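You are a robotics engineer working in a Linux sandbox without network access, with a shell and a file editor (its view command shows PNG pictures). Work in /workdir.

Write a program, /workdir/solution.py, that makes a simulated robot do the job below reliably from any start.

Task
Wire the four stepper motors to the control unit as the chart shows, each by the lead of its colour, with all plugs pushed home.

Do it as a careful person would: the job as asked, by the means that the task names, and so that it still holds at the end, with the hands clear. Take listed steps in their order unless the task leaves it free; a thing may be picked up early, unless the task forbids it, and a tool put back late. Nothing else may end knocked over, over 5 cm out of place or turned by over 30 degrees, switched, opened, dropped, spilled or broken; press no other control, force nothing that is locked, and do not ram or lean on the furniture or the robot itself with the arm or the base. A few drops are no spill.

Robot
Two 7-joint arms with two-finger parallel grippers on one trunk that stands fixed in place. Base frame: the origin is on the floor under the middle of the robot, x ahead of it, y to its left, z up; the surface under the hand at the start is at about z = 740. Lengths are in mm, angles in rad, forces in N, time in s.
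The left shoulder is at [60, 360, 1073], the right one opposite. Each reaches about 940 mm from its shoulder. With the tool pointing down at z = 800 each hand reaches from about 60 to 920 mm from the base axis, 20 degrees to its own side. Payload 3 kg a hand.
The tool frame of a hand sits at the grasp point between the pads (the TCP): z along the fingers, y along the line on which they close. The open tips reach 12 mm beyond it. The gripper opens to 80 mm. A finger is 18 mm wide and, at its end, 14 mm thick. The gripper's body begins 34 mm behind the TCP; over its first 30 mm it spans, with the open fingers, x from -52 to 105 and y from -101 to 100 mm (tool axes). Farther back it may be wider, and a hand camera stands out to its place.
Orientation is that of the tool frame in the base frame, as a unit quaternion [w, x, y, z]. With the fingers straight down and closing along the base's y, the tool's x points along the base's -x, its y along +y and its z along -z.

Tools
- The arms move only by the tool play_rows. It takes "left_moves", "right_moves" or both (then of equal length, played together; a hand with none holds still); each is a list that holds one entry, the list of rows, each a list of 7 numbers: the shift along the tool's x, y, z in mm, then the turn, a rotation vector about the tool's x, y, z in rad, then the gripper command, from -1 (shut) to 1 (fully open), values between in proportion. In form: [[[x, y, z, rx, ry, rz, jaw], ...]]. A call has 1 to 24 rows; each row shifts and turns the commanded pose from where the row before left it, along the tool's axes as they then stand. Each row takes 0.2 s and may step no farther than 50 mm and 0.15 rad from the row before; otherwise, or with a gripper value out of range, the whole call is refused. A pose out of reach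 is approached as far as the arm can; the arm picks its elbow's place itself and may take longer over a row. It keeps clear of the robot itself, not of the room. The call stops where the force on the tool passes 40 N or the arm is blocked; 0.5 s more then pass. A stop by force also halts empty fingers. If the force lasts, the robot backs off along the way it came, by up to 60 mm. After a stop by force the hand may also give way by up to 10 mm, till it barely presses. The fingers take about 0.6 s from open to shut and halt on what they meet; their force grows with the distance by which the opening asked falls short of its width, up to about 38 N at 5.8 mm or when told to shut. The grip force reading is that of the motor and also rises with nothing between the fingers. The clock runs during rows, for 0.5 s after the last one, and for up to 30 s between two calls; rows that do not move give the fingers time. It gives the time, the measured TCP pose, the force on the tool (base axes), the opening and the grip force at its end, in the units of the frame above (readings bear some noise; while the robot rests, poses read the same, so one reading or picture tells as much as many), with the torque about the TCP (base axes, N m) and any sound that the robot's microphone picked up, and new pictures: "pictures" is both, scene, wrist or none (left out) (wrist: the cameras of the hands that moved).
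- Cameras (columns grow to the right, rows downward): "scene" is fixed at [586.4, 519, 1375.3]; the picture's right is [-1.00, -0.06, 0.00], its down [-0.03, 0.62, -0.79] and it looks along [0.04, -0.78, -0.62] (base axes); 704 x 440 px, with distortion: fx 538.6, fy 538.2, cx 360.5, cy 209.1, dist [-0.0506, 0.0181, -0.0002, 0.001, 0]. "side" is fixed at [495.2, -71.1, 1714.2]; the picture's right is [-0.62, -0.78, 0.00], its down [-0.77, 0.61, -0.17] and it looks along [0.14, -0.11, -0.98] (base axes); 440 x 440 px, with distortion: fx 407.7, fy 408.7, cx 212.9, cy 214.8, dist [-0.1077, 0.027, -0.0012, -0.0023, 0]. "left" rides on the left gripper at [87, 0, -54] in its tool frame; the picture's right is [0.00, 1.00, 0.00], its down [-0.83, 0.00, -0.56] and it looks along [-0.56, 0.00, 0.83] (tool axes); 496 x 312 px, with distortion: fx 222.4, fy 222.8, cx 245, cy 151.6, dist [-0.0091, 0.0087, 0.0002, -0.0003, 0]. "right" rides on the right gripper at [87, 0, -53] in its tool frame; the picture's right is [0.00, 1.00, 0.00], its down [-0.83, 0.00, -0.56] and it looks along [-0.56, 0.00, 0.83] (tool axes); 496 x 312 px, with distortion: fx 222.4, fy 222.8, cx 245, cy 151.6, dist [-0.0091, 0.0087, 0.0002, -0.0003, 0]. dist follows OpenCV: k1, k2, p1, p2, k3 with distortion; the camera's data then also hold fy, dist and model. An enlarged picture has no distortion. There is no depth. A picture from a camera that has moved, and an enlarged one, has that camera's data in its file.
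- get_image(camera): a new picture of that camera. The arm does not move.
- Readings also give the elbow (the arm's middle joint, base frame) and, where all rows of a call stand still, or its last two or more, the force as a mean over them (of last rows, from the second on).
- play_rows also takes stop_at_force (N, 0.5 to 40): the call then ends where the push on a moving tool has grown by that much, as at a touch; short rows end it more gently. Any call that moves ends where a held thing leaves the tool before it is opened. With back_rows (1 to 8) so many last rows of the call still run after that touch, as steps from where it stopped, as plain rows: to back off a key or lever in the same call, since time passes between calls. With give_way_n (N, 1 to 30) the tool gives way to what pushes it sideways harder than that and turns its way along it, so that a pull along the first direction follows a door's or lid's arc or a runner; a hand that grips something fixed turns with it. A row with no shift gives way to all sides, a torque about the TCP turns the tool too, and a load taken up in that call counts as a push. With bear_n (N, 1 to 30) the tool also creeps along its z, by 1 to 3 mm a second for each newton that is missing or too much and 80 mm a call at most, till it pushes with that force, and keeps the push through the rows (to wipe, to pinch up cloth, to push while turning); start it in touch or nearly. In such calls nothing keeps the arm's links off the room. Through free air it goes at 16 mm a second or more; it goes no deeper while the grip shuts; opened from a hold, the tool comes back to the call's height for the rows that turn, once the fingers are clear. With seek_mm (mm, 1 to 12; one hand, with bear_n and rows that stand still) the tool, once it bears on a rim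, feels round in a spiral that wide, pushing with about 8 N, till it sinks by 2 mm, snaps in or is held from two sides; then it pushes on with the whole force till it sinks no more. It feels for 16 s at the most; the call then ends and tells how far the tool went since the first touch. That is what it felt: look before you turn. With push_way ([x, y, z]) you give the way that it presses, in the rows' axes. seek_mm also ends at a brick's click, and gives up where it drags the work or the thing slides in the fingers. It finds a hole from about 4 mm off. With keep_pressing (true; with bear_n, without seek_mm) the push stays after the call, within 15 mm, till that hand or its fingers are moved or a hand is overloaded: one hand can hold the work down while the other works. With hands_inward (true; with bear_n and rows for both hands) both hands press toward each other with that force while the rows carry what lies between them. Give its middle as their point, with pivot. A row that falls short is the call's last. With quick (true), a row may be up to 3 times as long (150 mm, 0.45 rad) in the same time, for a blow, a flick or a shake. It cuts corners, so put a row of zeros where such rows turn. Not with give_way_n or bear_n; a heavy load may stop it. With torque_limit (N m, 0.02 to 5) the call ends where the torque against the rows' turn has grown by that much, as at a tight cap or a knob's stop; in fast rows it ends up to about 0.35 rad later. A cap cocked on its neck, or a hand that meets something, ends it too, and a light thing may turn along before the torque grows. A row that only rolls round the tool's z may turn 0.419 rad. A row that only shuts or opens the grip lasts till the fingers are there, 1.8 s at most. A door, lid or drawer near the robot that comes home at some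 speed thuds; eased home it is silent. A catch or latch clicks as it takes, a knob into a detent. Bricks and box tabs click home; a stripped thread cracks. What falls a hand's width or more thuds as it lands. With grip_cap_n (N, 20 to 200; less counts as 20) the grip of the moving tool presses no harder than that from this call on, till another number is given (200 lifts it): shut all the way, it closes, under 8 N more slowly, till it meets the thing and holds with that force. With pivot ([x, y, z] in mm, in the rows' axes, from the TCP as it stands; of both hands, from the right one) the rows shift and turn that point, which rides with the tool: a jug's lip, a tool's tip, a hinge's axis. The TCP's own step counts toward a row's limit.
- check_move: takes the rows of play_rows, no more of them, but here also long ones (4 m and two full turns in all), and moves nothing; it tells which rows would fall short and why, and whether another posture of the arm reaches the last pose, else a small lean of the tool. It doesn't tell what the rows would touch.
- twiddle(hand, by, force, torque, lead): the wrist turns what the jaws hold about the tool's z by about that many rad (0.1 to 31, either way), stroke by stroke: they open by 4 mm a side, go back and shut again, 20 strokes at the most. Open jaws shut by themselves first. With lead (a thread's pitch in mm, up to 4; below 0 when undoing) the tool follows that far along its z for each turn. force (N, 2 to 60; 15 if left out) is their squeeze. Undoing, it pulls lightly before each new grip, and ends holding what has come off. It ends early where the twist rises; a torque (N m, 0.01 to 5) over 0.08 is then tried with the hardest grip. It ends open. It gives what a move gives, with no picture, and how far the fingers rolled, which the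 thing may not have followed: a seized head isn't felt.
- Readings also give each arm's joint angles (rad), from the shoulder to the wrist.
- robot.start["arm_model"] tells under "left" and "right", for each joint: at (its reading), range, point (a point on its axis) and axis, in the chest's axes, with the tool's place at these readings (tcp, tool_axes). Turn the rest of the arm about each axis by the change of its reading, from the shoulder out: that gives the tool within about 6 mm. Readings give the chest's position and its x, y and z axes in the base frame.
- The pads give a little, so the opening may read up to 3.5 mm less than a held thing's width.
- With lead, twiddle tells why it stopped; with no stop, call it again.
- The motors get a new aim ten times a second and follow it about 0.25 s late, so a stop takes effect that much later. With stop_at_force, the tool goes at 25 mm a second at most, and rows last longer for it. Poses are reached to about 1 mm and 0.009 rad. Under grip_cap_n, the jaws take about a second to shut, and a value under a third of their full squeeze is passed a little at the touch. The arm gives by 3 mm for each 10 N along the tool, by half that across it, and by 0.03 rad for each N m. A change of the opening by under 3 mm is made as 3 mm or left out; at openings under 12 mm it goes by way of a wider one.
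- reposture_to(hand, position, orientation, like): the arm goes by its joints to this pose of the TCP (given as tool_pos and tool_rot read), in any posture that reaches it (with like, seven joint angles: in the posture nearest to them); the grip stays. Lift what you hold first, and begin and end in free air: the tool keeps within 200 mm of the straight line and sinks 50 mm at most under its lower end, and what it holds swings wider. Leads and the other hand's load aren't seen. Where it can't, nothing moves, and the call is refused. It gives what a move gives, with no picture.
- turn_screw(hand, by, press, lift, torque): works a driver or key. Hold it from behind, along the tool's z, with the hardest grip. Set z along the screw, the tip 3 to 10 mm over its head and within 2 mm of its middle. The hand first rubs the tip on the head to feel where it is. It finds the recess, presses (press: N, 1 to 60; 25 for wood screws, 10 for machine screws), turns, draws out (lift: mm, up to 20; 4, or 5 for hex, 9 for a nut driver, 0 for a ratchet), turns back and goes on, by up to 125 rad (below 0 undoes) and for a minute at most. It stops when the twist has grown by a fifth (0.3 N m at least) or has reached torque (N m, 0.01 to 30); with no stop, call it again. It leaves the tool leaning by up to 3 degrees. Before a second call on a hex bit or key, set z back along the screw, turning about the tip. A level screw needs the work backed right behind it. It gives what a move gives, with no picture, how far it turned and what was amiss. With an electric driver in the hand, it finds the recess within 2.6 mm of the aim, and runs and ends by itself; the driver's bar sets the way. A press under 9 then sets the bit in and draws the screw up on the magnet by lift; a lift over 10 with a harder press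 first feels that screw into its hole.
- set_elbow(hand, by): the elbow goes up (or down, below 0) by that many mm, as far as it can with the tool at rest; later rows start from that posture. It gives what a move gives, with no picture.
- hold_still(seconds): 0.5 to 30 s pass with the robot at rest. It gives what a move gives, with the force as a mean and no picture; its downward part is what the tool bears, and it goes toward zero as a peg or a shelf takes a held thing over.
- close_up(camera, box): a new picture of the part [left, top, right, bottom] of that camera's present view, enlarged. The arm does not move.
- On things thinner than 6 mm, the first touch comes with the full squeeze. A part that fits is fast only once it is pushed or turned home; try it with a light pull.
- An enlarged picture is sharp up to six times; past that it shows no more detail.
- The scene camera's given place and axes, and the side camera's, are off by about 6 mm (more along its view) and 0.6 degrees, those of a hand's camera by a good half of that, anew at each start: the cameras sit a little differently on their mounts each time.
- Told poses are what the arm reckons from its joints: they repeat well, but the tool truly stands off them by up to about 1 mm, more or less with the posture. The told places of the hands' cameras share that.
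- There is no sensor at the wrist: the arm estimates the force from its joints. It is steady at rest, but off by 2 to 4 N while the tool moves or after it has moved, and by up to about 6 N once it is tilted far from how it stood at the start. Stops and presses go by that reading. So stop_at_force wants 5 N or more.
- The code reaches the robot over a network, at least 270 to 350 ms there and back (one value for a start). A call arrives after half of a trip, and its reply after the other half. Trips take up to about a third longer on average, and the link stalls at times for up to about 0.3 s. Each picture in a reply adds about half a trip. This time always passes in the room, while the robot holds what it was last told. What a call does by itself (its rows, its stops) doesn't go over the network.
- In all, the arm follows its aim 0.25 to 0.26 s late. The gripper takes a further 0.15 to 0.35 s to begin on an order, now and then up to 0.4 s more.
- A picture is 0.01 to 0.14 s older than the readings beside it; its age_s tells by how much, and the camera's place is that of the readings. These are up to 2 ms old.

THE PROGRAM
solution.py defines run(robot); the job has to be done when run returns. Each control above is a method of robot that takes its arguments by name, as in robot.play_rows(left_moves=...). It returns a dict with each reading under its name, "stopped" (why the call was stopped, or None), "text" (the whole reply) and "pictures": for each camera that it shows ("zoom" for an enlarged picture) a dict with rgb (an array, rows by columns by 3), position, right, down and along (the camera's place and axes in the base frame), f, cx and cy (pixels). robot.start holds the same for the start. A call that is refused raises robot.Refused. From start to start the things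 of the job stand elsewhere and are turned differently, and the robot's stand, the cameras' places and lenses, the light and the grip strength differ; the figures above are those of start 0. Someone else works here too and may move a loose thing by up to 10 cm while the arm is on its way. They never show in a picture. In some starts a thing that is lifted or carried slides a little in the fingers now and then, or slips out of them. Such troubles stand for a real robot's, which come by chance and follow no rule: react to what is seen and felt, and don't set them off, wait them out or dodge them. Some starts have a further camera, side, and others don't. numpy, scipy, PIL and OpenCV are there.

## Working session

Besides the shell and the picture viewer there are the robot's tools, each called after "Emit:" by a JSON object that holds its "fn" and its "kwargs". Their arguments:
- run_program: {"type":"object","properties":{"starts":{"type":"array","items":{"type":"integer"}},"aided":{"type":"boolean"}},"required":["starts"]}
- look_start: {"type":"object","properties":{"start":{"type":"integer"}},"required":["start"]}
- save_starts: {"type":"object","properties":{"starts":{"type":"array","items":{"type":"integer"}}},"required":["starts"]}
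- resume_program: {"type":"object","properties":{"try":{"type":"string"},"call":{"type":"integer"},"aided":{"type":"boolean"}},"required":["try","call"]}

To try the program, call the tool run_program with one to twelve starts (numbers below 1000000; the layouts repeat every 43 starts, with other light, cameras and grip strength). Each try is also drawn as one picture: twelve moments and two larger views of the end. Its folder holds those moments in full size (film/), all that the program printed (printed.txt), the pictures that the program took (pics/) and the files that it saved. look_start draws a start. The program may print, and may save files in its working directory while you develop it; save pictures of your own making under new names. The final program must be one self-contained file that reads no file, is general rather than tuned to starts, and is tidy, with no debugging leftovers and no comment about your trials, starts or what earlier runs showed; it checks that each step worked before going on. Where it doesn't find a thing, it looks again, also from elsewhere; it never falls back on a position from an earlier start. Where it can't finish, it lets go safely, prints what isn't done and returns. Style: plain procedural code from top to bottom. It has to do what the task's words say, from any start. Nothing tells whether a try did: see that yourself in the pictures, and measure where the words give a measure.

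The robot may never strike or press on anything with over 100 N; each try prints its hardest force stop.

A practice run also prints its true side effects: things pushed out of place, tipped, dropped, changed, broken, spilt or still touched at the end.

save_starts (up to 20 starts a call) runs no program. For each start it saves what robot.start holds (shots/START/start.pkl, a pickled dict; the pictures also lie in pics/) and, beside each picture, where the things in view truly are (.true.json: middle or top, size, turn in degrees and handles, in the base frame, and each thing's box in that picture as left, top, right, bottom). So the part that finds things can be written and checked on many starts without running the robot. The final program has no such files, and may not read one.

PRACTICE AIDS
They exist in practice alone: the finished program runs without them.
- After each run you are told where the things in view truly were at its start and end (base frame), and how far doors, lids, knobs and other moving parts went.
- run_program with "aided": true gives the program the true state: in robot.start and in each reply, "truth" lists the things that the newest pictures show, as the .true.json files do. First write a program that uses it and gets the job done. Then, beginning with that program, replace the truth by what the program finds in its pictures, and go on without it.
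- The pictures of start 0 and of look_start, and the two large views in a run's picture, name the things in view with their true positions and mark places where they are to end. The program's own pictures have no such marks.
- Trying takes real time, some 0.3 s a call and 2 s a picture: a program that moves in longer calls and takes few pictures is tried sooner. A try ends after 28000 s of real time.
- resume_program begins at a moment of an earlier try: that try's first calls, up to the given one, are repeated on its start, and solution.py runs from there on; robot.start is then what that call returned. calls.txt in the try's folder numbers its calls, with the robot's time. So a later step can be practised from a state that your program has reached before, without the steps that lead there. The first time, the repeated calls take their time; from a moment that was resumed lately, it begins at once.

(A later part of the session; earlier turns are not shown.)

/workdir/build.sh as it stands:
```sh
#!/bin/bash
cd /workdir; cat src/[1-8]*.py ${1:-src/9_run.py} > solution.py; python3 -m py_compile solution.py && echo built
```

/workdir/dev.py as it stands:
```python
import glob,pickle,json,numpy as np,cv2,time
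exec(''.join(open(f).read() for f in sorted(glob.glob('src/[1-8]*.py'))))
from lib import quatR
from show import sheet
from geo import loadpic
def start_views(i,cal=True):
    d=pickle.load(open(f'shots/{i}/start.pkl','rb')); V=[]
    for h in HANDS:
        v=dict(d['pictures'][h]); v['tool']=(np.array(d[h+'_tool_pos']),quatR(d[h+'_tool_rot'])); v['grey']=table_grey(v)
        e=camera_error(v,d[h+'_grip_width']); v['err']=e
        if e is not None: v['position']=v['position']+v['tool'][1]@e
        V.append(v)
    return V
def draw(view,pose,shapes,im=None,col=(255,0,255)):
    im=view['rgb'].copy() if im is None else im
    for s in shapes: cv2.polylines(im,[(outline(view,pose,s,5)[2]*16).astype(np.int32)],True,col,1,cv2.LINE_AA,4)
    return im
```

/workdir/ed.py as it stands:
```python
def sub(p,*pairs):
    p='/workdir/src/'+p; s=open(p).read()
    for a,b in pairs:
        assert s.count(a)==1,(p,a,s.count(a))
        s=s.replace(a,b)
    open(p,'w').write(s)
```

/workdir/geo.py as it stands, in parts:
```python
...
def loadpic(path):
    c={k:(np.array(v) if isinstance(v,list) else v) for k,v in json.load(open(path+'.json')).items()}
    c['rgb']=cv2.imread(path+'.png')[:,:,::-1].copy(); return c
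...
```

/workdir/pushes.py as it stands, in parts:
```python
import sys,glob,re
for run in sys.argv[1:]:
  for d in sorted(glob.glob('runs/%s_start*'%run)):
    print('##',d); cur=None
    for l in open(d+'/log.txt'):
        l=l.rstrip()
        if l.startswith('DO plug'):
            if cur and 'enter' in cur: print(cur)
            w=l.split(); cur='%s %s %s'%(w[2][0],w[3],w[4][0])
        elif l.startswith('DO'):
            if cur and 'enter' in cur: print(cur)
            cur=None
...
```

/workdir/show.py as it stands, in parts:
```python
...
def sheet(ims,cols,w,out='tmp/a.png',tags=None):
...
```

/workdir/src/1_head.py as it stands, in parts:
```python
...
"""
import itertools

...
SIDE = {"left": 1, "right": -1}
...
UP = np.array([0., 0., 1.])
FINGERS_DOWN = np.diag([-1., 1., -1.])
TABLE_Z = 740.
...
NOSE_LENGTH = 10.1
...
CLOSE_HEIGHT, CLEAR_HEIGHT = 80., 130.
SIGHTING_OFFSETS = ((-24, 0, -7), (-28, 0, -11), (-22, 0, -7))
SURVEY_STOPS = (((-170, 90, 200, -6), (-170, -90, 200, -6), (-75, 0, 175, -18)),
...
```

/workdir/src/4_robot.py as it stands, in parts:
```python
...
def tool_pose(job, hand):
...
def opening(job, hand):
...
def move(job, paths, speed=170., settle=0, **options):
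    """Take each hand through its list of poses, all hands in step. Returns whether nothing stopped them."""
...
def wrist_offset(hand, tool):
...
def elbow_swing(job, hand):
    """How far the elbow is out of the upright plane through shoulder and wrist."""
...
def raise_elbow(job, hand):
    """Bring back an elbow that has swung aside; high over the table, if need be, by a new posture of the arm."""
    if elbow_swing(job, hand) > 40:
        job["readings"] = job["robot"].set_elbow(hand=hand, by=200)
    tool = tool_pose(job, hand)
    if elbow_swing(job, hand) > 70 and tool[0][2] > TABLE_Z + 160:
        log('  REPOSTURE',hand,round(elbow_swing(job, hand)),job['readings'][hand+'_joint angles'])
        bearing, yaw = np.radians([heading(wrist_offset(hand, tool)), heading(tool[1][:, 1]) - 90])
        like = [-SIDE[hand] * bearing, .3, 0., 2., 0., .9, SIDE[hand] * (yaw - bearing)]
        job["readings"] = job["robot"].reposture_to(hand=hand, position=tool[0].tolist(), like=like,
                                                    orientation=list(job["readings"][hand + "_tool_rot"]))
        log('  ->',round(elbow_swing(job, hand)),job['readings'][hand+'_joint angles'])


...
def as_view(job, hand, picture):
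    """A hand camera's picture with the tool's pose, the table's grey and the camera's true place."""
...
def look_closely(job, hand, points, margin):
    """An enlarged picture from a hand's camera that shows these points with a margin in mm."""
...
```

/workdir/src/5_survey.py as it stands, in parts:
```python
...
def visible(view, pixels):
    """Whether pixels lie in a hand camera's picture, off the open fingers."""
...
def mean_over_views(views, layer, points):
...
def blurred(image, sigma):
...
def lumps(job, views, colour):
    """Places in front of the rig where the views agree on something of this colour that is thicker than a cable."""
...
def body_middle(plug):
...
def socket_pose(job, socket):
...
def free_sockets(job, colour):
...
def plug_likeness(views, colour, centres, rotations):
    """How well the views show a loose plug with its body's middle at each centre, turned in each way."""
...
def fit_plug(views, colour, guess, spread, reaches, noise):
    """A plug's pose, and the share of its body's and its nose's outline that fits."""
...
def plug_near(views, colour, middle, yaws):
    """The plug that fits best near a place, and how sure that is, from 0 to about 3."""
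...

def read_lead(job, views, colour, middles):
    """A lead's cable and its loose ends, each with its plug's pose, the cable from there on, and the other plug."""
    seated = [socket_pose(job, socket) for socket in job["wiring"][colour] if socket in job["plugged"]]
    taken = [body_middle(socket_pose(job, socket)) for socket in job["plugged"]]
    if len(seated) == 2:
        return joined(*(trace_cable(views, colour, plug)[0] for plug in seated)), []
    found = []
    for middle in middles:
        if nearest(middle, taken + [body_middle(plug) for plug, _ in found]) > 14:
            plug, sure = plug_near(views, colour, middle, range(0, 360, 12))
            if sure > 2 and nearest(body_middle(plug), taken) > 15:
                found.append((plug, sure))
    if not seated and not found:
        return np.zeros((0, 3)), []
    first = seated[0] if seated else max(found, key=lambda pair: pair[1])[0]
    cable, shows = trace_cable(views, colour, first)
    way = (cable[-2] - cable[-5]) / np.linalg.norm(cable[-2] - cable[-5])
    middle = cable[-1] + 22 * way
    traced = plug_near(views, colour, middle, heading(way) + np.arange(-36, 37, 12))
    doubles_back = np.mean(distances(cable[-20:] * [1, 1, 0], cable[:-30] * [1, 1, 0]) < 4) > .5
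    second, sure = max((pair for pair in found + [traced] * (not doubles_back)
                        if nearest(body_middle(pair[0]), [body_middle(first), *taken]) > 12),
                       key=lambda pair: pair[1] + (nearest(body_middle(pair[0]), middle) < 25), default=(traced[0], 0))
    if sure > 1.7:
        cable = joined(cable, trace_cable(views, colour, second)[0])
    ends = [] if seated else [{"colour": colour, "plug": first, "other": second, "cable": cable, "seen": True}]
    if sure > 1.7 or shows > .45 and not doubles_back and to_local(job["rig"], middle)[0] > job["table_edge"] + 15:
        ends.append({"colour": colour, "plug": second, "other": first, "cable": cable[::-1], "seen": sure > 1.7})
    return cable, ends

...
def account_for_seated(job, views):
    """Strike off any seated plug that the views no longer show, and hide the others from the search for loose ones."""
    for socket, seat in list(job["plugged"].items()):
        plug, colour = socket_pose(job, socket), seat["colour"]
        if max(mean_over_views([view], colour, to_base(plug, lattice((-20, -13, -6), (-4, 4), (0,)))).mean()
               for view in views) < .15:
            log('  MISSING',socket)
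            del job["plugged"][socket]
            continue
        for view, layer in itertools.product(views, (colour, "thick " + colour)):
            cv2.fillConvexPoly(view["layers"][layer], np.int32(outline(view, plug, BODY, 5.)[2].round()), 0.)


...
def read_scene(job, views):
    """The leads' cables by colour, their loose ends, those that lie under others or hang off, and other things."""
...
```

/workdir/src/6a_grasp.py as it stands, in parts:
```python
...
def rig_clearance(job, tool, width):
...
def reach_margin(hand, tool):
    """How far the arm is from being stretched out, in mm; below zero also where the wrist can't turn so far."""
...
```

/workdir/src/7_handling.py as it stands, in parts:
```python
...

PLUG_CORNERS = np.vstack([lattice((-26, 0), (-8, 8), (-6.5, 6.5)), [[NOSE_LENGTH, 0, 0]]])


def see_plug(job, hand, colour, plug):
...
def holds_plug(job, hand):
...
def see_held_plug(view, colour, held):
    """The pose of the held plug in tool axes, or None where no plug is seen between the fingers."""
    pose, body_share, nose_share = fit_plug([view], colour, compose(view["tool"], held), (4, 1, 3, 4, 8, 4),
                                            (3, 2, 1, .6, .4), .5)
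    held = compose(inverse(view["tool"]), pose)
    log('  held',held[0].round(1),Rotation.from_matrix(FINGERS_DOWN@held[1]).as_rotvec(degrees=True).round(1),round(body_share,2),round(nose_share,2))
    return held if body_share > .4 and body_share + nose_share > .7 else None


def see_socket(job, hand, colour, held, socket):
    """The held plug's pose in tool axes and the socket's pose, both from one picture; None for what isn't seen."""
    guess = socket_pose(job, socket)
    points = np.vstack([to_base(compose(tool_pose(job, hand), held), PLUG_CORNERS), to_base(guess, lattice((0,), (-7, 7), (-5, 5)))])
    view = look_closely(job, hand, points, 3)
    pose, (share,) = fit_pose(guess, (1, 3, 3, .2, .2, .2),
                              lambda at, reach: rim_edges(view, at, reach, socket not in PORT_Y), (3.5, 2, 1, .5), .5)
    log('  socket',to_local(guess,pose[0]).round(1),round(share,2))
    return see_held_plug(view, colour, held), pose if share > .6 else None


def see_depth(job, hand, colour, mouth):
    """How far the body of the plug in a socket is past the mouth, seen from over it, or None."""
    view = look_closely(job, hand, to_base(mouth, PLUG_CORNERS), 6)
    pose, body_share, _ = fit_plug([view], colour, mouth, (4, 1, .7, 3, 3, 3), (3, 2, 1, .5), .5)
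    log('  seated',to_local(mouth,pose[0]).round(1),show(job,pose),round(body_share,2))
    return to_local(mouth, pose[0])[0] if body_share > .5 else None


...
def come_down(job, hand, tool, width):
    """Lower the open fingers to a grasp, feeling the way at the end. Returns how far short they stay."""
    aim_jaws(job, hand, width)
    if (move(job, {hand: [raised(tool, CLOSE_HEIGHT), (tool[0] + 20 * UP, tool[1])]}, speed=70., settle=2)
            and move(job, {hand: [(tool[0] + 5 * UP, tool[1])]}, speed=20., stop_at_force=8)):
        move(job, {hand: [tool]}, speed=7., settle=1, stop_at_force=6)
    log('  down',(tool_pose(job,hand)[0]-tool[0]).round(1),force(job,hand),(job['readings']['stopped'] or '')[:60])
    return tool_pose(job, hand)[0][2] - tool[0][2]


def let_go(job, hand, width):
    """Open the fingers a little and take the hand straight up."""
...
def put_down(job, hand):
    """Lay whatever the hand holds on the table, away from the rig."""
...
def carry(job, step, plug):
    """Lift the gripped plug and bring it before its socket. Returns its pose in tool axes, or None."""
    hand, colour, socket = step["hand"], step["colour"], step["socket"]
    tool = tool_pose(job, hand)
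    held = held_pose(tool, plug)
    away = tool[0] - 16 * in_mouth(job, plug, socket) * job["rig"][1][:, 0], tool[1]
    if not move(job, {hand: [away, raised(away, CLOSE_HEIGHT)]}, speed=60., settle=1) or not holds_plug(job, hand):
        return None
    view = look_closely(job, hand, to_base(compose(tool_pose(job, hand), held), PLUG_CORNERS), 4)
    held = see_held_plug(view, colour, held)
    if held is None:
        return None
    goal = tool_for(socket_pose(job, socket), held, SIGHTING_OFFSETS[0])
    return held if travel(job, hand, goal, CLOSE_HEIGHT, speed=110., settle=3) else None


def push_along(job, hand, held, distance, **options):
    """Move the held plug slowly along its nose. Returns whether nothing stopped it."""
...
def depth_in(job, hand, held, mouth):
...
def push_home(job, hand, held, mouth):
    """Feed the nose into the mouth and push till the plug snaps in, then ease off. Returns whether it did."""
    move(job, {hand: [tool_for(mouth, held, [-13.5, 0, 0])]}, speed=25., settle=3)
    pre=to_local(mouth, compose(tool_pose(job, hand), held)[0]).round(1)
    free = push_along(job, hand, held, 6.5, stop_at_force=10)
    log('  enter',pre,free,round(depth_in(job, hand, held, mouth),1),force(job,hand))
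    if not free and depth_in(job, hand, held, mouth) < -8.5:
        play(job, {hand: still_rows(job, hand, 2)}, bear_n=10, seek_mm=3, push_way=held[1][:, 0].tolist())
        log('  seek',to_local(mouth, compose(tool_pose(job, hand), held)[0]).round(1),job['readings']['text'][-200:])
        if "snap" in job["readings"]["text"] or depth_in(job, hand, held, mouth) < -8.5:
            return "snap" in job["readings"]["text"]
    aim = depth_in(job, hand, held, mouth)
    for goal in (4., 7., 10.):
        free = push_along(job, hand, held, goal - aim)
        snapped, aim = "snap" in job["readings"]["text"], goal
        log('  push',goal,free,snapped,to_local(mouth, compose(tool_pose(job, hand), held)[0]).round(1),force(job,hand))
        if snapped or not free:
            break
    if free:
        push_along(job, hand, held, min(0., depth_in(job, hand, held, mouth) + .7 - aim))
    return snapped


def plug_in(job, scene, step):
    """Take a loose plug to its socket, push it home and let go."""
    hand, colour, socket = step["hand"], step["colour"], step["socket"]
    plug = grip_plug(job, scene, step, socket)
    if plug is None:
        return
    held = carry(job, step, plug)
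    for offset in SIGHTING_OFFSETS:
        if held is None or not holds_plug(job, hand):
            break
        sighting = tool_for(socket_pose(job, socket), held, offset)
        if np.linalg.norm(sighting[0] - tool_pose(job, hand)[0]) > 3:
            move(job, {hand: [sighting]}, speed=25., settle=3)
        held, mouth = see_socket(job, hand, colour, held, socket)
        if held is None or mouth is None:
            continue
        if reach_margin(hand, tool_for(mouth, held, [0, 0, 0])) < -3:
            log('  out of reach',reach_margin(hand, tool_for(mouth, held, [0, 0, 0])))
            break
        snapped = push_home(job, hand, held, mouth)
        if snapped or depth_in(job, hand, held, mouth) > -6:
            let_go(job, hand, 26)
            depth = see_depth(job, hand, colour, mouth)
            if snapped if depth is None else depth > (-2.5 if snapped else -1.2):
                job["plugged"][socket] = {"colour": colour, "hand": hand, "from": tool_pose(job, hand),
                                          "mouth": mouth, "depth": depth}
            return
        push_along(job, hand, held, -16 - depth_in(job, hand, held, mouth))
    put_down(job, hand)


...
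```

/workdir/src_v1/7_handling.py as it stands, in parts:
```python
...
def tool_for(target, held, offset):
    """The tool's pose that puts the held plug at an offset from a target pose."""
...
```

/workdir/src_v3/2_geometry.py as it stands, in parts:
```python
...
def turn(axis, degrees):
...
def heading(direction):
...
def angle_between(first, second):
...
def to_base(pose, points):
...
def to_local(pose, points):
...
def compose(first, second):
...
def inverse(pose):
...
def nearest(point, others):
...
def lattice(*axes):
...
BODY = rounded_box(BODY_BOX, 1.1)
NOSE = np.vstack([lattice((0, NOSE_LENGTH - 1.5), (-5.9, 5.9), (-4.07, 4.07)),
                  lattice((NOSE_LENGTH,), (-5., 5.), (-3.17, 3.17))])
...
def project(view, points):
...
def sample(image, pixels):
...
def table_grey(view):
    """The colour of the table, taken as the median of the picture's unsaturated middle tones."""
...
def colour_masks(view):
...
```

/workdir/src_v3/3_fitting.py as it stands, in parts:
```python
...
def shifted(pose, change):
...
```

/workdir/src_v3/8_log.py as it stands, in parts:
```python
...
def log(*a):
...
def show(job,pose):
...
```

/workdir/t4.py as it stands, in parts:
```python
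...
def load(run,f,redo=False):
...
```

```bash
cd /workdir && cat > zooms.py <<'E'
from dev import *
import dev,re
def zooms(run):
    """(kind, step words, log line, view) for each close-up of a run"""
    job=pickle.load(open('runs/%s/s00.pkl'%run,'rb'))[0]
    Z=iter(sorted(glob.glob('runs/%s/pics/*zoom.json'%run),key=lambda f:int(f.split('/')[-1].split('_')[0]))); out=[]; prev=''
    for l in open('runs/%s/log.txt'%run):
        w=l.split()
        if not w: continue
        if w[0]=='DO': do=w
        if w[0] in('see','cable','socket','seated') or w[0]=='held' and prev!='socket': z=next(Z)[:-5]
        if w[0] in('see','cable','socket','seated','held'): out.append((w[0],do,l,z))
        prev=w[0]
    return job,out
def nums(s): return [float(x) for x in re.findall(r'-?\d+\.?\d*',s)]
E
cat > th.py <<'E'
from zooms import *
import sys
dev.log=lambda *a:None
rng=np.random.default_rng(0); bad=0;n=0
for run in sys.argv[1:]:
    job,Z=zooms(run)
    for kind,do,l,z in Z:
        if kind!='held': continue
        v=nums(l); view=as_view(job,do[4],loadpic(z)); held=(np.array(v[:3]),FINGERS_DOWN@Rotation.from_rotvec(v[3:6],degrees=True).as_matrix())
        pitch=rng.uniform(-40,40); mid=np.array([0,0,4.])
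        R=turn('y',pitch); guess=(mid+R@(held[0]-mid)+rng.uniform(-2,2,3)*[1,0,1],R@held[1])
        t=time.time(); got=see_held_plug(view,do[2],guess); n+=1
        e=None if got is None else (np.linalg.norm(to_base(got,[10,0,0])-to_base(held,[10,0,0])).round(2),angle_between(got[1],held[1]).round(1))
        if e is None or e[0]>.5 or e[1]>1.5: bad+=1; print(z,l.strip(),round(pitch),e,got and (got[0].round(1),Rotation.from_matrix(FINGERS_DOWN@got[1]).as_rotvec(degrees=True).round(1)),round(time.time()-t,1))
print(bad,n)
E
python3 - <<'E'
from ed import sub
sub('7_handling.py',('''    """The pose of the held plug in tool axes, or None where no plug is seen between the fingers."""
    pose, body_share, nose_share = fit_plug([view], colour, compose(view["tool"], held), (4, 1, 3, 4, 8, 4),
                                            (3, 2, 1, .6, .4), .5)
    held = compose(inverse(view["tool"]), pose)
    log('  held',held[0].round(1),Rotation.from_matrix(FINGERS_DOWN@held[1]).as_rotvec(degrees=True).round(1),round(body_share,2),round(nose_share,2))
    return held if body_share > .4 and body_share + nose_share > .7 else None
''','''    """The pose of the held plug in tool axes, also if it has swivelled between the pads, or None."""
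    fits = []
    for swivel in (0, -16, 16, -32, 32):
        guess = compose((PAD_MIDDLE, turn("y", swivel)), (held[0] - PAD_MIDDLE, held[1]))
        fits.append(fit_plug([view], colour, compose(view["tool"], guess), (4, 1, 3, 4, 8, 4), (3, 2, 1, .6, .4), .5))
        if min(fits[-1][1:]) > .8:
            break
    pose, body_share, nose_share = max(fits, key=lambda fit: fit[1] + fit[2] / 3)
    held = compose(inverse(view["tool"]), pose)
    log('  held',held[0].round(1),Rotation.from_matrix(FINGERS_DOWN@held[1]).as_rotvec(degrees=True).round(1),round(body_share,2),round(nose_share,2))
    return held if body_share + nose_share / 3 > .65 else None
'''),('''[[NOSE_LENGTH, 0, 0]]])
''','''[[NOSE_LENGTH, 0, 0]]])
PAD_MIDDLE = np.array([0., 0., 6.])
'''))
E
export OMP_NUM_THREADS=1; (python3 th.py 019_start12 019_start27 019_start22 > tmp/o1.txt &  python3 th.py 019_start11 019_start30 019_start5 > tmp/o2.txt; wait); cat tmp/o1.txt tmp/o2.txt | cut -c1-220
```

```text
runs/019_start12/pics/033_zoom held [-14.4   0.1  10.3] [-0.   6.9  0.1] 0.89 0.2 25 (np.float64(1.59), np.float64(6.0)) (array([-14. ,   0.2,   9.8]), array([-0.1,  0.9,  0.3])) 0.3
runs/019_start12/pics/108_zoom held [-14.9   0.4  12.7] [ 1.7 15.3  0.8] 0.84 0.0 -38 (np.float64(2.69), np.float64(4.6)) (array([-15.2,  -0.2,  11. ]), array([ 1.1, 10.9, -0.6])) 0.3
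runs/019_start12/pics/198_zoom held [-19.6  -0.2  16.6] [-1.5  1.8  0.1] 0.62 1.0 -29 (np.float64(2.16), np.float64(2.6)) (array([-21.6,  -0.1,  17.7]), array([-2. , -0.7, -0.2])) 0.3
runs/019_start12/pics/202_zoom held [-18.2  -0.2  16. ] [-1.9  3.7 -1.1] 0.88 1.0 -1 (np.float64(0.65), np.float64(0.4)) (array([-17.6,  -0.2,  15.6]), array([-1.9,  4.1, -1. ])) 0.3
runs/019_start12/pics/402_zoom held [-16.8  -0.1  13.9] [-0.5 11.6 -1.3] 0.62 0.0 -11 (np.float64(8.28), np.float64(28.5)) (array([-15. ,   0.1,  10.8]), array([ -0.3, -16.8,  -0.4])) 0.3
runs/019_start27/pics/167_zoom held [-11.8   0.2  10.3] [ 0.  12.3  0.5] 0.87 0.0 -37 None None 0.3
6 53
runs/019_start11/pics/034_zoom held [-13.   -0.   11.3] [ 0.5 11.3 -0.3] 0.88 0.56 25 (np.float64(2.11), np.float64(9.3)) (array([-13.1,   0. ,  10.8]), array([ 0.3,  2. , -0.2])) 0.3
runs/019_start11/pics/336_zoom held [-14.   -0.    9.9] [ 0.4  9.9 -0.2] 0.83 0.22 -4 (np.float64(0.51), np.float64(0.7)) (array([-14.5,   0. ,  10.1]), array([ 0.3,  9.2, -0.1])) 0.3
2 51
```

```bash
cd /workdir && cat > th2.py <<'E'
from zooms import *
import sys
ims=[]
for run,zz in (('019_start12','033'),('019_start12','108'),('019_start12','198'),('019_start12','402'),('019_start27','167'),('019_start11','034')):
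    job,Z=zooms(run)
    for kind,do,l,z in Z:
        if kind!='held' or zz not in z.split('/')[-1]: continue
        v=nums(l); view=as_view(job,do[4],loadpic(z)); held=(np.array(v[:3]),FINGERS_DOWN@Rotation.from_rotvec(v[3:6],degrees=True).as_matrix())
        print(z,l.strip()); fits=[]
        for sw in (0,-8,8,-16,16,-32,32):
            guess = compose((PAD_MIDDLE, turn("y", sw)), (held[0] - PAD_MIDDLE, held[1]))
            p,b,n=fit_plug([view], do[2], compose(view["tool"], guess), (4, 1, 3, 4, 8, 4), (3, 2, 1, .6, .4), .5); h=compose(inverse(view['tool']),p)
            print('   ',sw,h[0].round(1),Rotation.from_matrix(FINGERS_DOWN@h[1]).as_rotvec(degrees=True).round(1),round(b,2),round(n,2)); fits.append((b+n/3,p))
        im=draw(view,compose(view['tool'],held),[BODY,NOSE]); ims.append(draw(view,max(fits,key=lambda f:f[0])[1],[BODY,NOSE],im,(0,255,0)))
sheet(ims,3,520)
E
OMP_NUM_THREADS=1 python3 th2.py
```

```text
runs/019_start12/pics/033_zoom held [-14.4   0.1  10.3] [-0.   6.9  0.1] 0.89 0.2
    0 [-14.5   0.1  10.4] [-0.   6.7  0.1] 0.91 0.6
    -8 [-14.5   0.1  10.3] [-0.3  6.6  0.1] 0.89 0.9
    8 [-14.6   0.1  10.4] [-0.1  6.7  0.1] 0.9 0.6
    -16 [-13.9   1.2   5.8] [ 0.6 -4.4  2.7] 0.57 0.0
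    16 [-12.8  -0.1  15.4] [-0.4 21.2 -0.4] 0.73 0.0
    -32 [-13.7   1.2   3.4] [  0.7 -12.6   2.6] 0.5 0.0
    32 [-10.5   0.1  18.5] [-0.4 40.4  0.2] 0.36 0.0
runs/019_start12/pics/108_zoom held [-14.9   0.4  12.7] [ 1.7 15.3  0.8] 0.84 0.0
    0 [-14.9   0.4  12.7] [ 1.7 15.3  0.8] 0.84 0.0
    -8 [-15.1  -0.3  10.9] [ 1.  11.  -0.8] 0.55 0.78
    8 [-14.9   0.4  12.7] [ 1.7 15.3  0.8] 0.84 0.0
    -16 [-15.7  -0.5   9.5] [ 0.7  6.6 -1.2] 0.58 0.05
    16 [-13.4   0.4  17.2] [ 1.5 26.9  0.8] 0.63 0.0
    -32 [-15.3   0.    2.6] [  1.5 -14.    0.1] 0.39 0.0
    32 [-9.1  2.1 21.6] [ 1.9 55.7  4.8] 0.6 0.0
runs/019_start12/pics/198_zoom held [-19.6  -0.2  16.6] [-1.5  1.8  0.1] 0.62 1.0
    0 [-21.7  -0.1  17.7] [-2.  -0.7 -0.2] 0.67 0.0
    -8 [-21.7  -0.1  17.7] [-2.1 -0.7 -0.3] 0.68 0.0
    8 [-21.6  -0.1  17.7] [-2.  -0.7 -0.2] 0.67 0.0
    -16 [-21.4  -0.4  16.4] [-4.9 -4.9 -0.6] 0.56 0.0
    16 [-16.7  -0.3  20.1] [-2.3 16.8 -0.7] 0.47 0.0
    -32 [-16.8  -1.1   7.9] [ -2.4 -22.9  -2.9] 0.57 0.0
    32 [-14.6   0.   25.3] [-1.3 30.7  0.1] 0.4 0.0
runs/019_start12/pics/402_zoom held [-16.8  -0.1  13.9] [-0.5 11.6 -1.3] 0.62 0.0
    0 [-18.4  -0.3  14.8] [-1.  10.1 -1.9] 0.55 0.06
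    -8 [-14.5   0.   10.5] [ -0.4 -16.7  -0.8] 0.76 1.0
    8 [-19.9  -0.3  16. ] [-1.1 13.8 -1.8] 0.63 0.0
    -16 [-16.2   0.1  11.3] [ -0.8 -16.1  -0.2] 0.66 0.79
    16 [-18.4  -0.3  20.6] [-0.9 26.  -1.5] 0.43 0.0
    -32 [-16.4   0.5   5.4] [ -0.1 -38.1   1.3] 0.4 0.92
    32 [-17.5  -0.5  27.8] [-0.4 40.7 -1.7] 0.47 0.0
runs/019_start27/pics/167_zoom held [-11.8   0.2  10.3] [ 0.  12.3  0.5] 0.87 0.0
    0 [-11.8   0.2  10.3] [ 0.  12.3  0.6] 0.87 0.0
    -8 [-11.8   0.2  10.3] [ 0.  12.3  0.6] 0.87 0.0
    8 [-11.8   0.2  10.3] [-0.  12.3  0.6] 0.87 0.0
    -16 [-11.8   0.2  10.3] [ 0.  12.3  0.6] 0.87 0.0
    16 [-11.5   0.2  11.6] [-0.  15.6  0.5] 0.68 0.0
    -32 [-12.2   0.    5.1] [-0.3 -1.4  0. ] 0.61 0.0
    32 [-5.4 -0.7 20.1] [-2.4 55.5 -1. ] 0.51 0.0
runs/019_start11/pics/034_zoom held [-13.   -0.   11.3] [ 0.5 11.3 -0.3] 0.88 0.56
    0 [-13.   -0.   11.4] [ 0.5 11.3 -0.4] 0.88 0.56
    -8 [-13.1  -0.5  10. ] [ 0.1  8.1 -1.3] 0.63 0.8
    8 [-13.   -0.   11.4] [ 0.5 11.3 -0.3] 0.88 0.56
    -16 [-13.2  -0.9   7.5] [ 0.2  1.  -2.4] 0.59 0.0
    16 [-13.   -0.   11.4] [ 0.5 11.3 -0.4] 0.87 0.56
    -32 [-13.2  -0.8   4.2] [-0.1 -9.7 -2.1] 0.49 0.42
    32 [-7.8 -1.4 19.8] [-1.  53.9 -3.5] 0.54 0.0
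```

View /workdir/tmp/a.png

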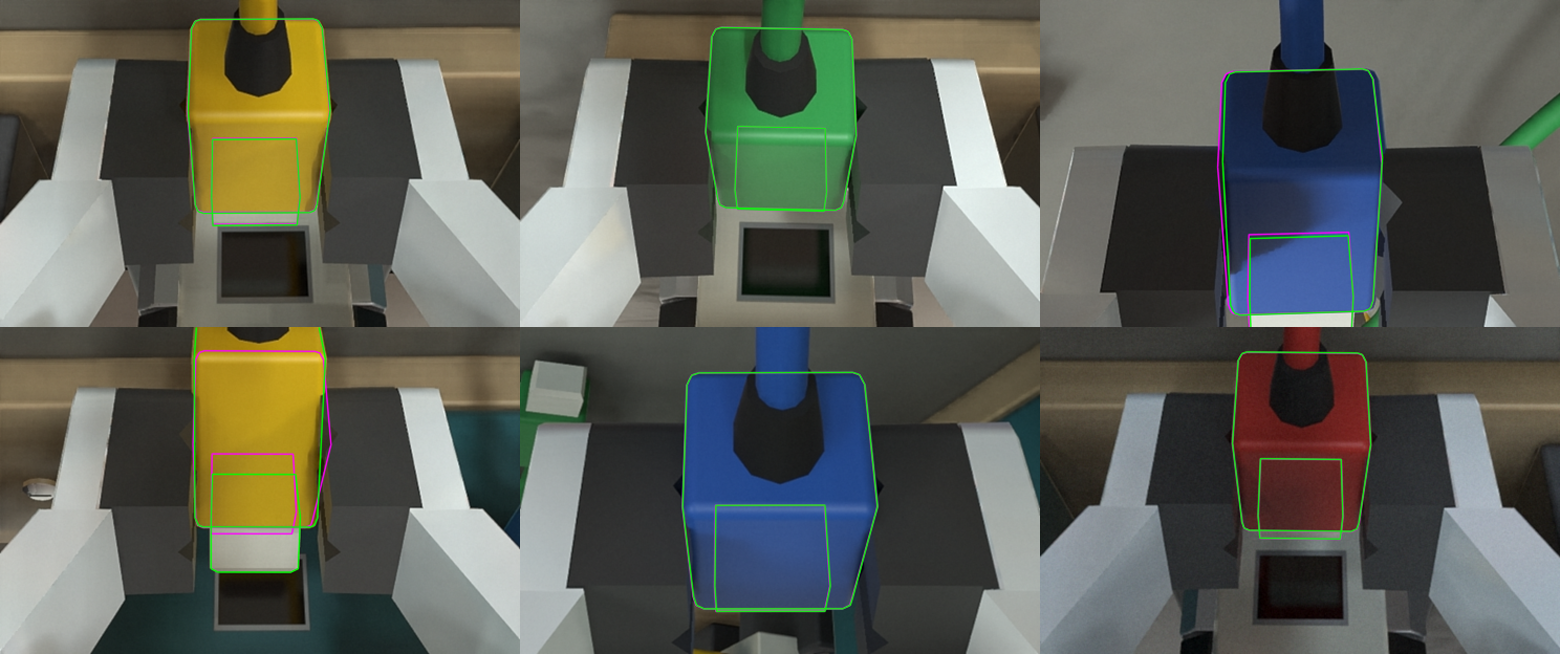

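```bash
cd /workdir && cat > tm.py <<'E'
from t4 import *
import dev
job,sc=load('019','22:10')
P=sorted(glob.glob('runs/019_start22/pics/*.json'),key=lambda f:int(f.split('/')[-1].split('_')[0]))
pos=sc['views'][0]['position']
k=[i for i,f in enumerate(P) if 'left' in f and np.linalg.norm(as_view(job,'left',loadpic(f[:-5]))['position']-pos)<.01][0]
F=[f for f in P[:k] if 'left' in f or 'right' in f][-6:]; print(F)
views=[as_view(job,f.split('_')[-1][:-5],loadpic(f[:-5])) for f in F]
for v in views: v['grey']=table_grey(v)
for V in (views,sc['views']):
    s=read_scene(job,V); print([(e['colour'],show(job,e['plug']),e['seen']) for e in s['ends']])
    print([to_local(job['rig'],m).round() for m in lumps(job,V,'red')])
    for m in lumps(job,V,'red')+[body_middle(socket_pose(job,'M1'))]:
        p,sure=plug_near(V,'red',m,range(0,360,12)); print(show(job,p),round(sure,2))
    g=socket_pose(job,'M1'); print('like',plug_likeness(V,'red',body_middle(g)[None],g[1][None]), [mean_over_views([v],'red',to_base(g,lattice((-20,-13,-6),(-4,4),(0,)))).mean().round(2) for v in V])
sheet([draw(v,socket_pose(job,'M1'),[BODY]) for v in views],3,520)
E
OMP_NUM_THREADS=1 python3 tm.py
```

```text
['runs/019_start22/pics/337_left.json', 'runs/019_start22/pics/338_right.json', 'runs/019_start22/pics/340_left.json', 'runs/019_start22/pics/341_right.json', 'runs/019_start22/pics/344_left.json', 'runs/019_start22/pics/345_right.json']
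[('red', '(-5 68 52|8 -25 -0)', np.False_), ('yellow', '(-143 -49 6|71 1 1)', np.True_)]
[array([-20.,  68.,  32.])]
(-4 68 31|-0 25 -0) 0.77
(-4 66 31|-0 25 -0) 0.87
like [[0.69232956]] [np.float64(0.0), np.float64(0.0), np.float64(0.5), np.float64(0.0), np.float64(0.0), np.float64(0.0)]
[('red', '(-1 66 51|3 -35 8)', np.True_), ('yellow', '(-143 -50 6|67 3 -0)', np.True_)]
[array([-28.,  64.,  47.]), array([-12.,  64.,  42.]), array([-44.,  60.,  52.]), array([ 0., 68., 32.]), array([-60.,  56.,  57.])]
(-12 64 48|-5 -35 9) 1.97
(1 66 51|0 -33 6) 2.26
(-28 66 43|12 25 -0) 0.85
(-14 66 44|-169 -24 0) 1.9
(-48 60 66|-0 -25 -0) 0.74
(-6 65 46|-5 -35 6) 2.03
like [[1.05933119]] [np.float64(0.5), np.float64(0.0), np.float64(0.49), np.float64(0.0), np.float64(0.0), np.float64(0.5)]
```

View /workdir/tmp/a.png

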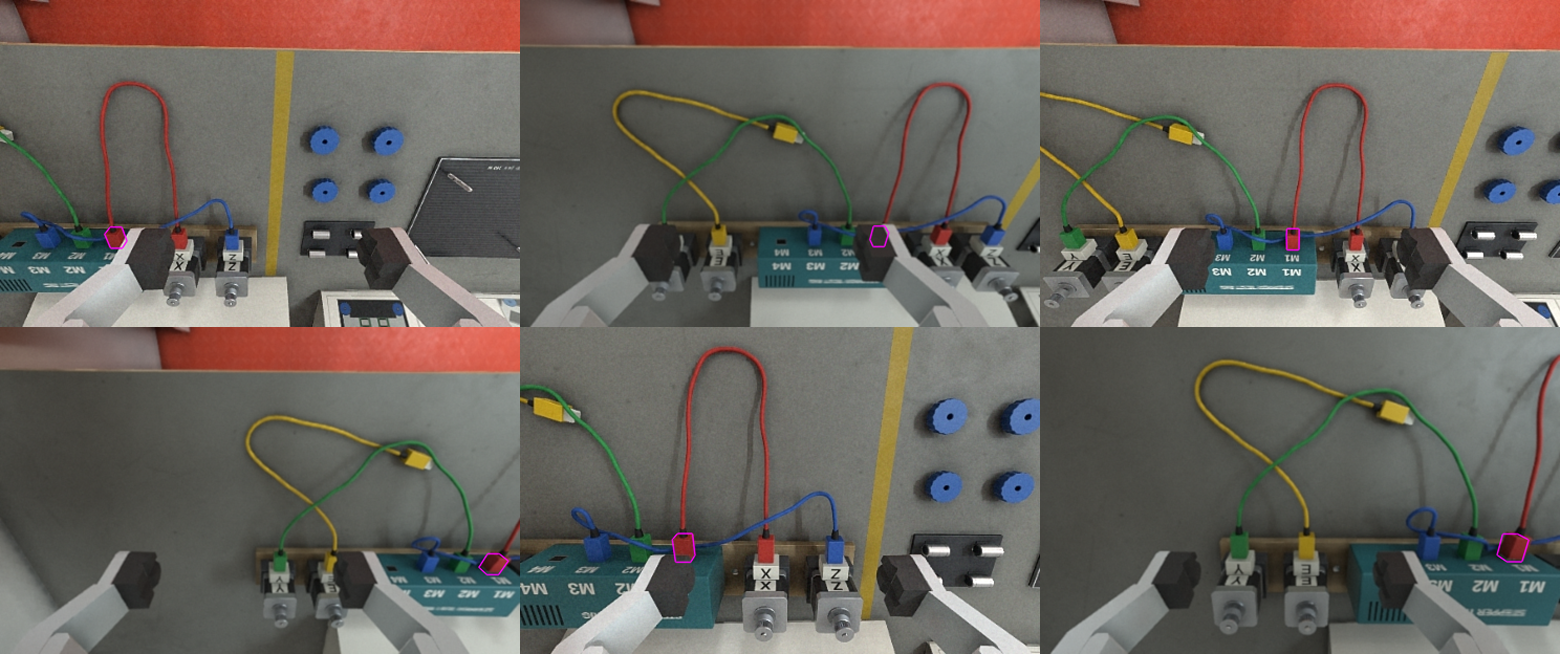

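```bash
cd /workdir && python3 - <<'E'
from ed import sub
sub('7_handling.py',
('''    for swivel in (0, -16, 16, -32, 32):''','''    for swivel in (0, -10, 10, -20, 20, -30, 30, -40, 40):'''),
('''        if min(fits[-1][1:]) > .8:
            break
    pose, body_share, nose_share = max(fits, key=lambda fit: fit[1] + fit[2] / 3)''','''        if fits[-1][1] > .8:
            break
    pose, body_share, nose_share = max(fits, key=lambda fit: fit[1] + fit[2] / 6)'''),
('''    return held if body_share + nose_share / 3 > .65 else None''','''    return held if body_share + nose_share / 6 > .6 else None'''),
('''    view = look_closely(job, hand, points, 3)
''','''    view = look_closely(job, hand, points, 4)
'''),
('''PLUG_CORNERS), 4)
    held = see''','''PLUG_CORNERS), 6)
    held = see'''),
('''(tool[0] + 5 * UP, tool[1])]}, speed=20., stop_at_force=8)''','''(tool[0] + 5 * UP, tool[1])]}, speed=12., stop_at_force=8)'''),
('''    move(job, {hand: [tool_for(mouth, held, [-13.5, 0, 0])]}, speed=25., settle=3)
    pre=to_local(mouth, compose(tool_pose(job, hand), held)[0]).round(1)
    free = push_along(job, hand, held, 6.5, stop_at_force=10)
''','''    for depth, speed in ((-17, 25.), (-12.5, 8.)):
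        move(job, {hand: [tool_for(mouth, held, [depth, 0, 0])]}, speed, settle=3)
    pre=to_local(mouth, compose(tool_pose(job, hand), held)[0]).round(1)
    free = push_along(job, hand, held, 5.5, stop_at_force=10)
'''),
('''def plug_in(job, scene, step):''','''def can_seat(job, hand, held, socket):
    """Whether the hand gets the plug into its socket as it holds it now."""
    seated = tool_for(socket_pose(job, socket), held, [0, 0, 0])
    return holds_plug(job, hand) and reach_margin(hand, seated) > -3 and rig_clearance(job, seated, 22) > 0


def plug_in(job, scene, step):'''),
('''        if held is None or not holds_plug(job, hand):
            break
        sighting = tool_for(socket_pose(job, socket), held, offset)
        if np.linalg.norm(sighting[0] - tool_pose(job, hand)[0]) > 3:
            move(job, {hand: [sighting]}, speed=25., settle=3)
        held, mouth = see_socket(job, hand, colour, held, socket)
        if held is None or mouth is None:
            continue
        if reach_margin(hand, tool_for(mouth, held, [0, 0, 0])) < -3:
            log('  out of reach',reach_margin(hand, tool_for(mouth, held, [0, 0, 0])))
            break
        snapped = push_home(job, hand, held, mouth)
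        if snapped or depth_in(job, hand, held, mouth) > -6:
            let_go(job, hand, 26)
            depth = see_depth(job, hand, colour, mouth)
            if snapped if depth is None else depth > (-2.5 if snapped else -1.2):
                job["plugged"][socket] = {"colour": colour, "hand": hand, "from": tool_pose(job, hand),
                                          "mouth": mouth, "depth": depth}
            return
        push_along(job, hand, held, -16 - depth_in(job, hand, held, mouth))
    put_down(job, hand)
''','''        if held is None or not can_seat(job, hand, held, socket):
            break
        sighting = tool_for(socket_pose(job, socket), held, offset)
        if np.linalg.norm(sighting[0] - tool_pose(job, hand)[0]) > 3:
            move(job, {hand: [sighting]}, speed=25., settle=3)
        before, (held, mouth) = held, see_socket(job, hand, colour, held, socket)
        if held is None or mouth is None or angle_between(before[1], held[1]) > 4 or not can_seat(job, hand, held, socket):
            continue
        if push_home(job, hand, held, mouth):
            let_go(job, hand, 26)
            depth = see_depth(job, hand, colour, mouth)
            if depth is None or depth > -4.5:
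                job["plugged"][socket] = {"colour": colour, "hand": hand, "from": tool_pose(job, hand),
                                          "mouth": mouth, "depth": depth}
            return
        push_along(job, hand, held, -18 - depth_in(job, hand, held, mouth))
    log('  put down',opening(job,hand))
    put_down(job, hand)
'''))
sub('1_head.py',('''SIGHTING_OFFSETS = ((-24, 0, -7), (-28, 0, -11), (-22, 0, -7))''','''SIGHTING_OFFSETS = ((-24, 0, -7), (-28, 0, -11), (-22, 0, -7), (-26, 0, -13), (-24, 0, -9))'''))
sub('5_survey.py',
('''def read_lead(job, views, colour, middles):''','''def shows_in(job, views, colour, socket):
    """For each view that has a socket in sight, how much of a plug of this colour it shows there."""
    points = to_base(socket_pose(job, socket), lattice((-22, -16, -10), (-4, 4), (0,)))
    return [sample(view["layers"][colour], project(view, points)).mean() for view in views
            if visible(view, project(view, points)).all()]


def read_lead(job, views, colour, middles):'''),
('''    found = []
    for middle in middles:
        if nearest(middle, taken + [body_middle(plug) for plug, _ in found]) > 14:
            plug, sure = plug_near(views, colour, middle, range(0, 360, 12))
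            if sure > 2 and nearest(body_middle(plug), taken) > 15:
                found.append((plug, sure))
''','''    stuck = [socket_pose(job, socket) for socket in free_sockets(job, colour)
             if np.mean(shows_in(job, views, colour, socket) or [0]) > .7]
    found = [(shifted(plug, np.r_[-2., np.zeros(5)]), 2.5) for plug in stuck]
    taken += [body_middle(plug) for plug in stuck]
    for middle in middles:
        if nearest(middle, taken + [body_middle(plug) for plug, _ in found]) > 14:
            plug, sure = plug_near(views, colour, middle, range(0, 360, 12))
            if sure > 2 and nearest(body_middle(plug), taken) > 15:
                found.append((plug, sure))
'''),
('''    second, sure = max((pair for pair in found + [traced] * (not doubles_back)
                        if nearest(body_middle(pair[0]), [body_middle(first), *taken]) > 12),''',
'''    found += [traced] * (not doubles_back and nearest(body_middle(traced[0]), taken) > 15)
    second, sure = max((pair for pair in found if nearest(body_middle(pair[0]), body_middle(first)) > 12),'''),
('''        if max(mean_over_views([view], colour, to_base(plug, lattice((-20, -13, -6), (-4, 4), (0,)))).mean()
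               for view in views) < .15:''','''        if max(shows_in(job, views, colour, socket) or [1]) < .3:'''))
sub('4_robot.py',
('''    if elbow_swing(job, hand) > 40:
        job["readings"] = job["robot"].set_elbow(hand=hand, by=200)
    tool = tool_pose(job, hand)
    if elbow_swing(job, hand) > 70 and tool[0][2] > TABLE_Z + 160:
        log('  REPOSTURE',hand,round(elbow_swing(job, hand)),job['readings'][hand+'_joint angles'])
        bearing, yaw = np.radians([heading(wrist_offset(hand, tool)), heading(tool[1][:, 1]) - 90])
        like = [-SIDE[hand] * bearing, .3, 0., 2., 0., .9, SIDE[hand] * (yaw - bearing)]
        job["readings"] = job["robot"].reposture_to(hand=hand, position=tool[0].tolist(), like=like,
                                                    orientation=list(job["readings"][hand + "_tool_rot"]))
        log('  ->',round(elbow_swing(job, hand)),job['readings'][hand+'_joint angles'])
''','''    with contextlib.suppress(job["robot"].Refused):
        if elbow_swing(job, hand) > 40:
            job["readings"] = job["robot"].set_elbow(hand=hand, by=200)
        tool = tool_pose(job, hand)
        if elbow_swing(job, hand) > 70 and tool[0][2] > TABLE_Z + 160:
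            log('  REPOSTURE',hand,round(elbow_swing(job, hand)),job['readings'][hand+'_joint angles'])
            bearing, yaw = np.radians([heading(wrist_offset(hand, tool)), heading(tool[1][:, 1]) - 90])
            like = [-SIDE[hand] * bearing, .3, 0., 2., 0., .9, SIDE[hand] * (yaw - bearing)]
            job["readings"] = job["robot"].reposture_to(hand=hand, position=tool[0].tolist(), like=like,
                                                        orientation=list(job["readings"][hand + "_tool_rot"]))
            log('  ->',round(elbow_swing(job, hand)),job['readings'][hand+'_joint angles'])
'''))
sub('1_head.py',('import itertools','import contextlib\nimport itertools'))
E
cat > ts.py <<'E'
# shows_in statistics for free and plugged sockets over saved surveys
from t4 import *
import dev
dev.log=lambda *a:None
for run in sys.argv[1:]:
  lo=[];hi=[];nv=[]
  for f in sorted(glob.glob('runs/%s/s[0-9][0-9].pkl'%run)):
    job,sc=pickle.load(open(f,'rb'))[:2]
    for v in sc['views']: v['layers']={k:blurred(m,.8) for k,m in colour_masks(v).items()}
    for c,S in job['wiring'].items():
        for s in S:
            sh=shows_in(job,sc['views'],c,s); nv.append(len(sh))
            if s in job['plugged']:
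                hi.append(max(sh or [1]))
                if np.mean(sh or [0])<.7: print(f,s,'seated',np.round(sh,2))
            else:
                lo.append(np.mean(sh or [0]))
                if lo[-1]>.4: print(f,s,'free',np.round(sh,2))
  print(run,'free max %.2f seated min %.2f views min %d'%(max(lo),min(hi),min(nv)))
E
export OMP_NUM_THREADS=1; python3 tm.py | grep "('red'"; (python3 ts.py 019_start22 019_start12 019_start14 019_start11 019_start5 > tmp/o1.txt & python3 ts.py 019_start27 019_start28 019_start29 019_start30 019_start31 > tmp/o2.txt; wait); cat tmp/o1.txt tmp/o2.txt | cut -c1-150 | head -70
```

```text
runs/019_start22/s09.pkl M2 seated [0.83 0.57]
runs/019_start22/s10.pkl M1 free [0.99]
runs/019_start22/s10.pkl M2 seated [0.67 0.22]
runs/019_start22/s11.pkl M1 free [1.]
runs/019_start22/s11.pkl M2 seated [0.57 0.14]
runs/019_start22/s12.pkl M1 free [0.99 1.  ]
runs/019_start22/s12.pkl M2 seated [0.16 0.27]
runs/019_start22/s13.pkl M1 free [0.99 1.  ]
runs/019_start22/s13.pkl M2 seated [0.17 0.24]
019_start22 free max 1.00 seated min 0.24 views min 1
019_start12 free max 0.02 seated min 0.93 views min 1
019_start14 free max 0.00 seated min 0.99 views min 1
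runs/019_start11/s10.pkl Z free [1. 1.]
019_start11 free max 1.00 seated min 0.92 views min 1
019_start5 free max 0.00 seated min 0.99 views min 1
019_start27 free max 0.00 seated min 0.99 views min 1
019_start28 free max 0.00 seated min 0.99 views min 1
019_start29 free max 0.01 seated min 0.96 views min 1
019_start30 free max 0.00 seated min 1.00 views min 1
019_start31 free max 0.00 seated min 0.98 views min 1Traceback (most recent call last):
  File "/workdir/tm.py", line 11, in <module>
    s=read_scene(job,V); print([(e['colour'],show(job,e['plug']),e['seen']) for e in s['ends']])
  File "<string>", line 769, in read_scene
  File "<string>", line 697, in read_lead
TypeError: can't multiply sequence by non-int of type 'numpy.bool'
```

```bash
cd /workdir && python3 - <<'E'
from ed import sub
sub('5_survey.py',('''or [1]) < .3:''','''or [1]) < .1:'''),
('''    found += [traced] * (not doubles_back and nearest(body_middle(traced[0]), taken) > 15)
''','''    if not doubles_back and nearest(body_middle(traced[0]), taken) > 15:
        found.append(traced)
'''))
E
export OMP_NUM_THREADS=1; python3 tm.py | grep "('red'"; python3 t5.py -v -r 019/22:10 019/22:11 019/22:12 019/11:10; ./build.sh dev_v3.py
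```

```text
[('red', '(-1 66 40|0 0 0)', True), ('yellow', '(-143 -49 6|71 1 1)', np.True_)]
[('red', '(-1 66 40|0 0 0)', True), ('yellow', '(-143 -50 6|67 3 -0)', np.True_)]
   grip red M1 (-1 66 40|0 0 0) -20.0 0.0 -20.0
019 22:10 0s plug M1 l -20  
   grip red M1 (-1 66 40|0 0 0) -20.0 0.0 -20.0
019 22:11 0s plug M1 l -20  
   grip red M1 (-1 66 40|0 0 0) -20.0 0.0 -20.0
019 22:12 0s plug M1 l -20  
   grip blue Z (-15 217 54|5 9 8) 0.0 1.0 71.0
   drag blue Z 66.0 None
019 11:10 0s plug Z l 71  
built
```

```bash
cd /workdir && sed -i 's/np.r_\[-2., np.zeros(5)\]), 2.5)/np.r_[-2., np.zeros(5)]), 5.)/' src/5_survey.py && OMP_NUM_THREADS=1 python3 t5.py -v -r 019/11:10; sed -i 's/^PRE=.*/PRE=["X","E","M2","Y","Z","M3"]/' dev_v3.py; ./build.sh dev_v3.py
```

```text
   grip blue Z (-1 220 40|0 0 0) -20.0 0.0 -20.0
019 11:10 0s plug Z l -20  
built
```

Emit:
{"fn": "resume_program", "kwargs": {"try": "019_start22", "call": 291}}

```text
start 22: the program ran to its end; ended at 920 s after 170 calls; force stops 1, the hardest at 41 N; side effects: none; picture: runs/020_start22/film.png
truly, at the start (base frame, mm): red lead middle [619.0, 210.0, 747.0]; red plug middle [586.0, 95.0, 746.0], turned 172.0 degrees; red plug middle [629.0, 95.0, 746.0], turned 172.0 degrees; green lead middle [754.0, -255.0, 742.0]; green plug middle [699.0, -157.0, 746.0], turned 29.0 degrees; green plug middle [739.0, -135.0, 746.0], turned 29.0 degrees; blue lead middle [685.0, 119.0, 742.0]; blue plug middle [656.0, 9.0, 746.0], turned 178.0 degrees; blue plug middle [688.0, -1.0, 746.0], turned 173.0 degrees; yellow lead middle [638.0, -191.0, 742.0]; yellow plug middle [585.0, -85.0, 746.0], turned 15.0 degrees; yellow plug middle [630.0, -73.0, 746.0], turned 15.0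 degrees; levelling nut middle [641.0, 298.0, 747.0], turned 0.0 degrees; levelling nut middle [641.0, 373.0, 747.0], turned 0.0 degrees; levelling nut middle [713.0, 310.0, 747.0], turned 0.0 degrees; levelling nut middle [713.0, 385.0, 747.0], turned 0.0 degrees
truly, at the end (base frame, mm): red lead middle [659.0, 80.0, 759.0]; red plug middle [772.0, 36.0, 780.0], turned -90.0 degrees; red plug middle [772.0, 120.0, 780.0], turned -90.0 degrees; green lead middle [674.0, -124.0, 767.0]; green plug middle [772.0, -8.0, 780.0], turned -89.0 degrees; green plug middle [772.0, -250.0, 780.0], turned -91.0 degrees; blue lead middle [764.0, 57.0, 790.0]; blue plug middle [772.0, -52.0, 780.0], turned 90.0 degrees; blue plug middle [772.0, 189.0, 780.0], turned -88.0 degrees; yellow lead middle [660.0, -148.0, 761.0]; yellow plug middle [772.0, -96.0, 780.0], turned -90.0 degrees; yellow plug middle [772.0, -180.0, 780.0], turned -90.0 degrees; levelling nut middle [713.0, 310.0, 747.0], turned 0.0 degrees; levelling nut middle [641.0, 298.0, 747.0], turned 0.0 degrees; linear bearing middle [789.0, 315.0, 751.0], turned -90.0 degrees; linear bearing middle [831.0, 315.0, 751.0], turned -90.0 degrees
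7 X E M2 Y Z M3 M1 M4
```

```bash
cd /workdir && python3 lg.py 020 22 | cut -c1-260; python3 pushes.py 020 | cut -c1-300; sed -i 's/^PRE=.*/PRE=[]/' dev_v3.py; ./build.sh dev_v3.py
```

```text
#### 22
0 plug red M1 left -20.0 | no grip
1 plug red M1 left -12.0 | no grip
2 plug red M1 left 0.0 | no grip
3 plug red M1 left 19.3 | no grip
4 plug red M1 left 38.8 | grasp 35.8 (-15 66 49|-2 -6 -0) seated 0.9
5 drag yellow M4 right 91.2 (5, 270, 50, -35, 10.0, '(-107 -91 6|55 0 0)')
6 M4r; 
## runs/020_start22
r M1 l | enter [-13.1 0.3 -0.4] T -7.6 [-4.1 0.5 0.7] | 4.0 T T [1.4 -0.6 -0.4] [-12.7 -0.6 3. ] | seated [0.9 -0.1 -0.5] (3 65 40|-0 1 0) 1.0
y M4 r | enter [-12.9 0.1 0.4] T -7.8 [-3.4 0.9 1.4] | 4.0 T T [0.5 0.2 0.2] [-17.3 -1.8 5.3] | seated [-0.2 0. 0.1] (1 -66 39|-0 0 -0) 1.0 | seated [0.9 -0.1 -0.3] (3 65 40|-0 1 -0) 1.0 | seated [-0.2 0.1 0.1] (1 -66 39|-0 1 -0) 1.0
built
```

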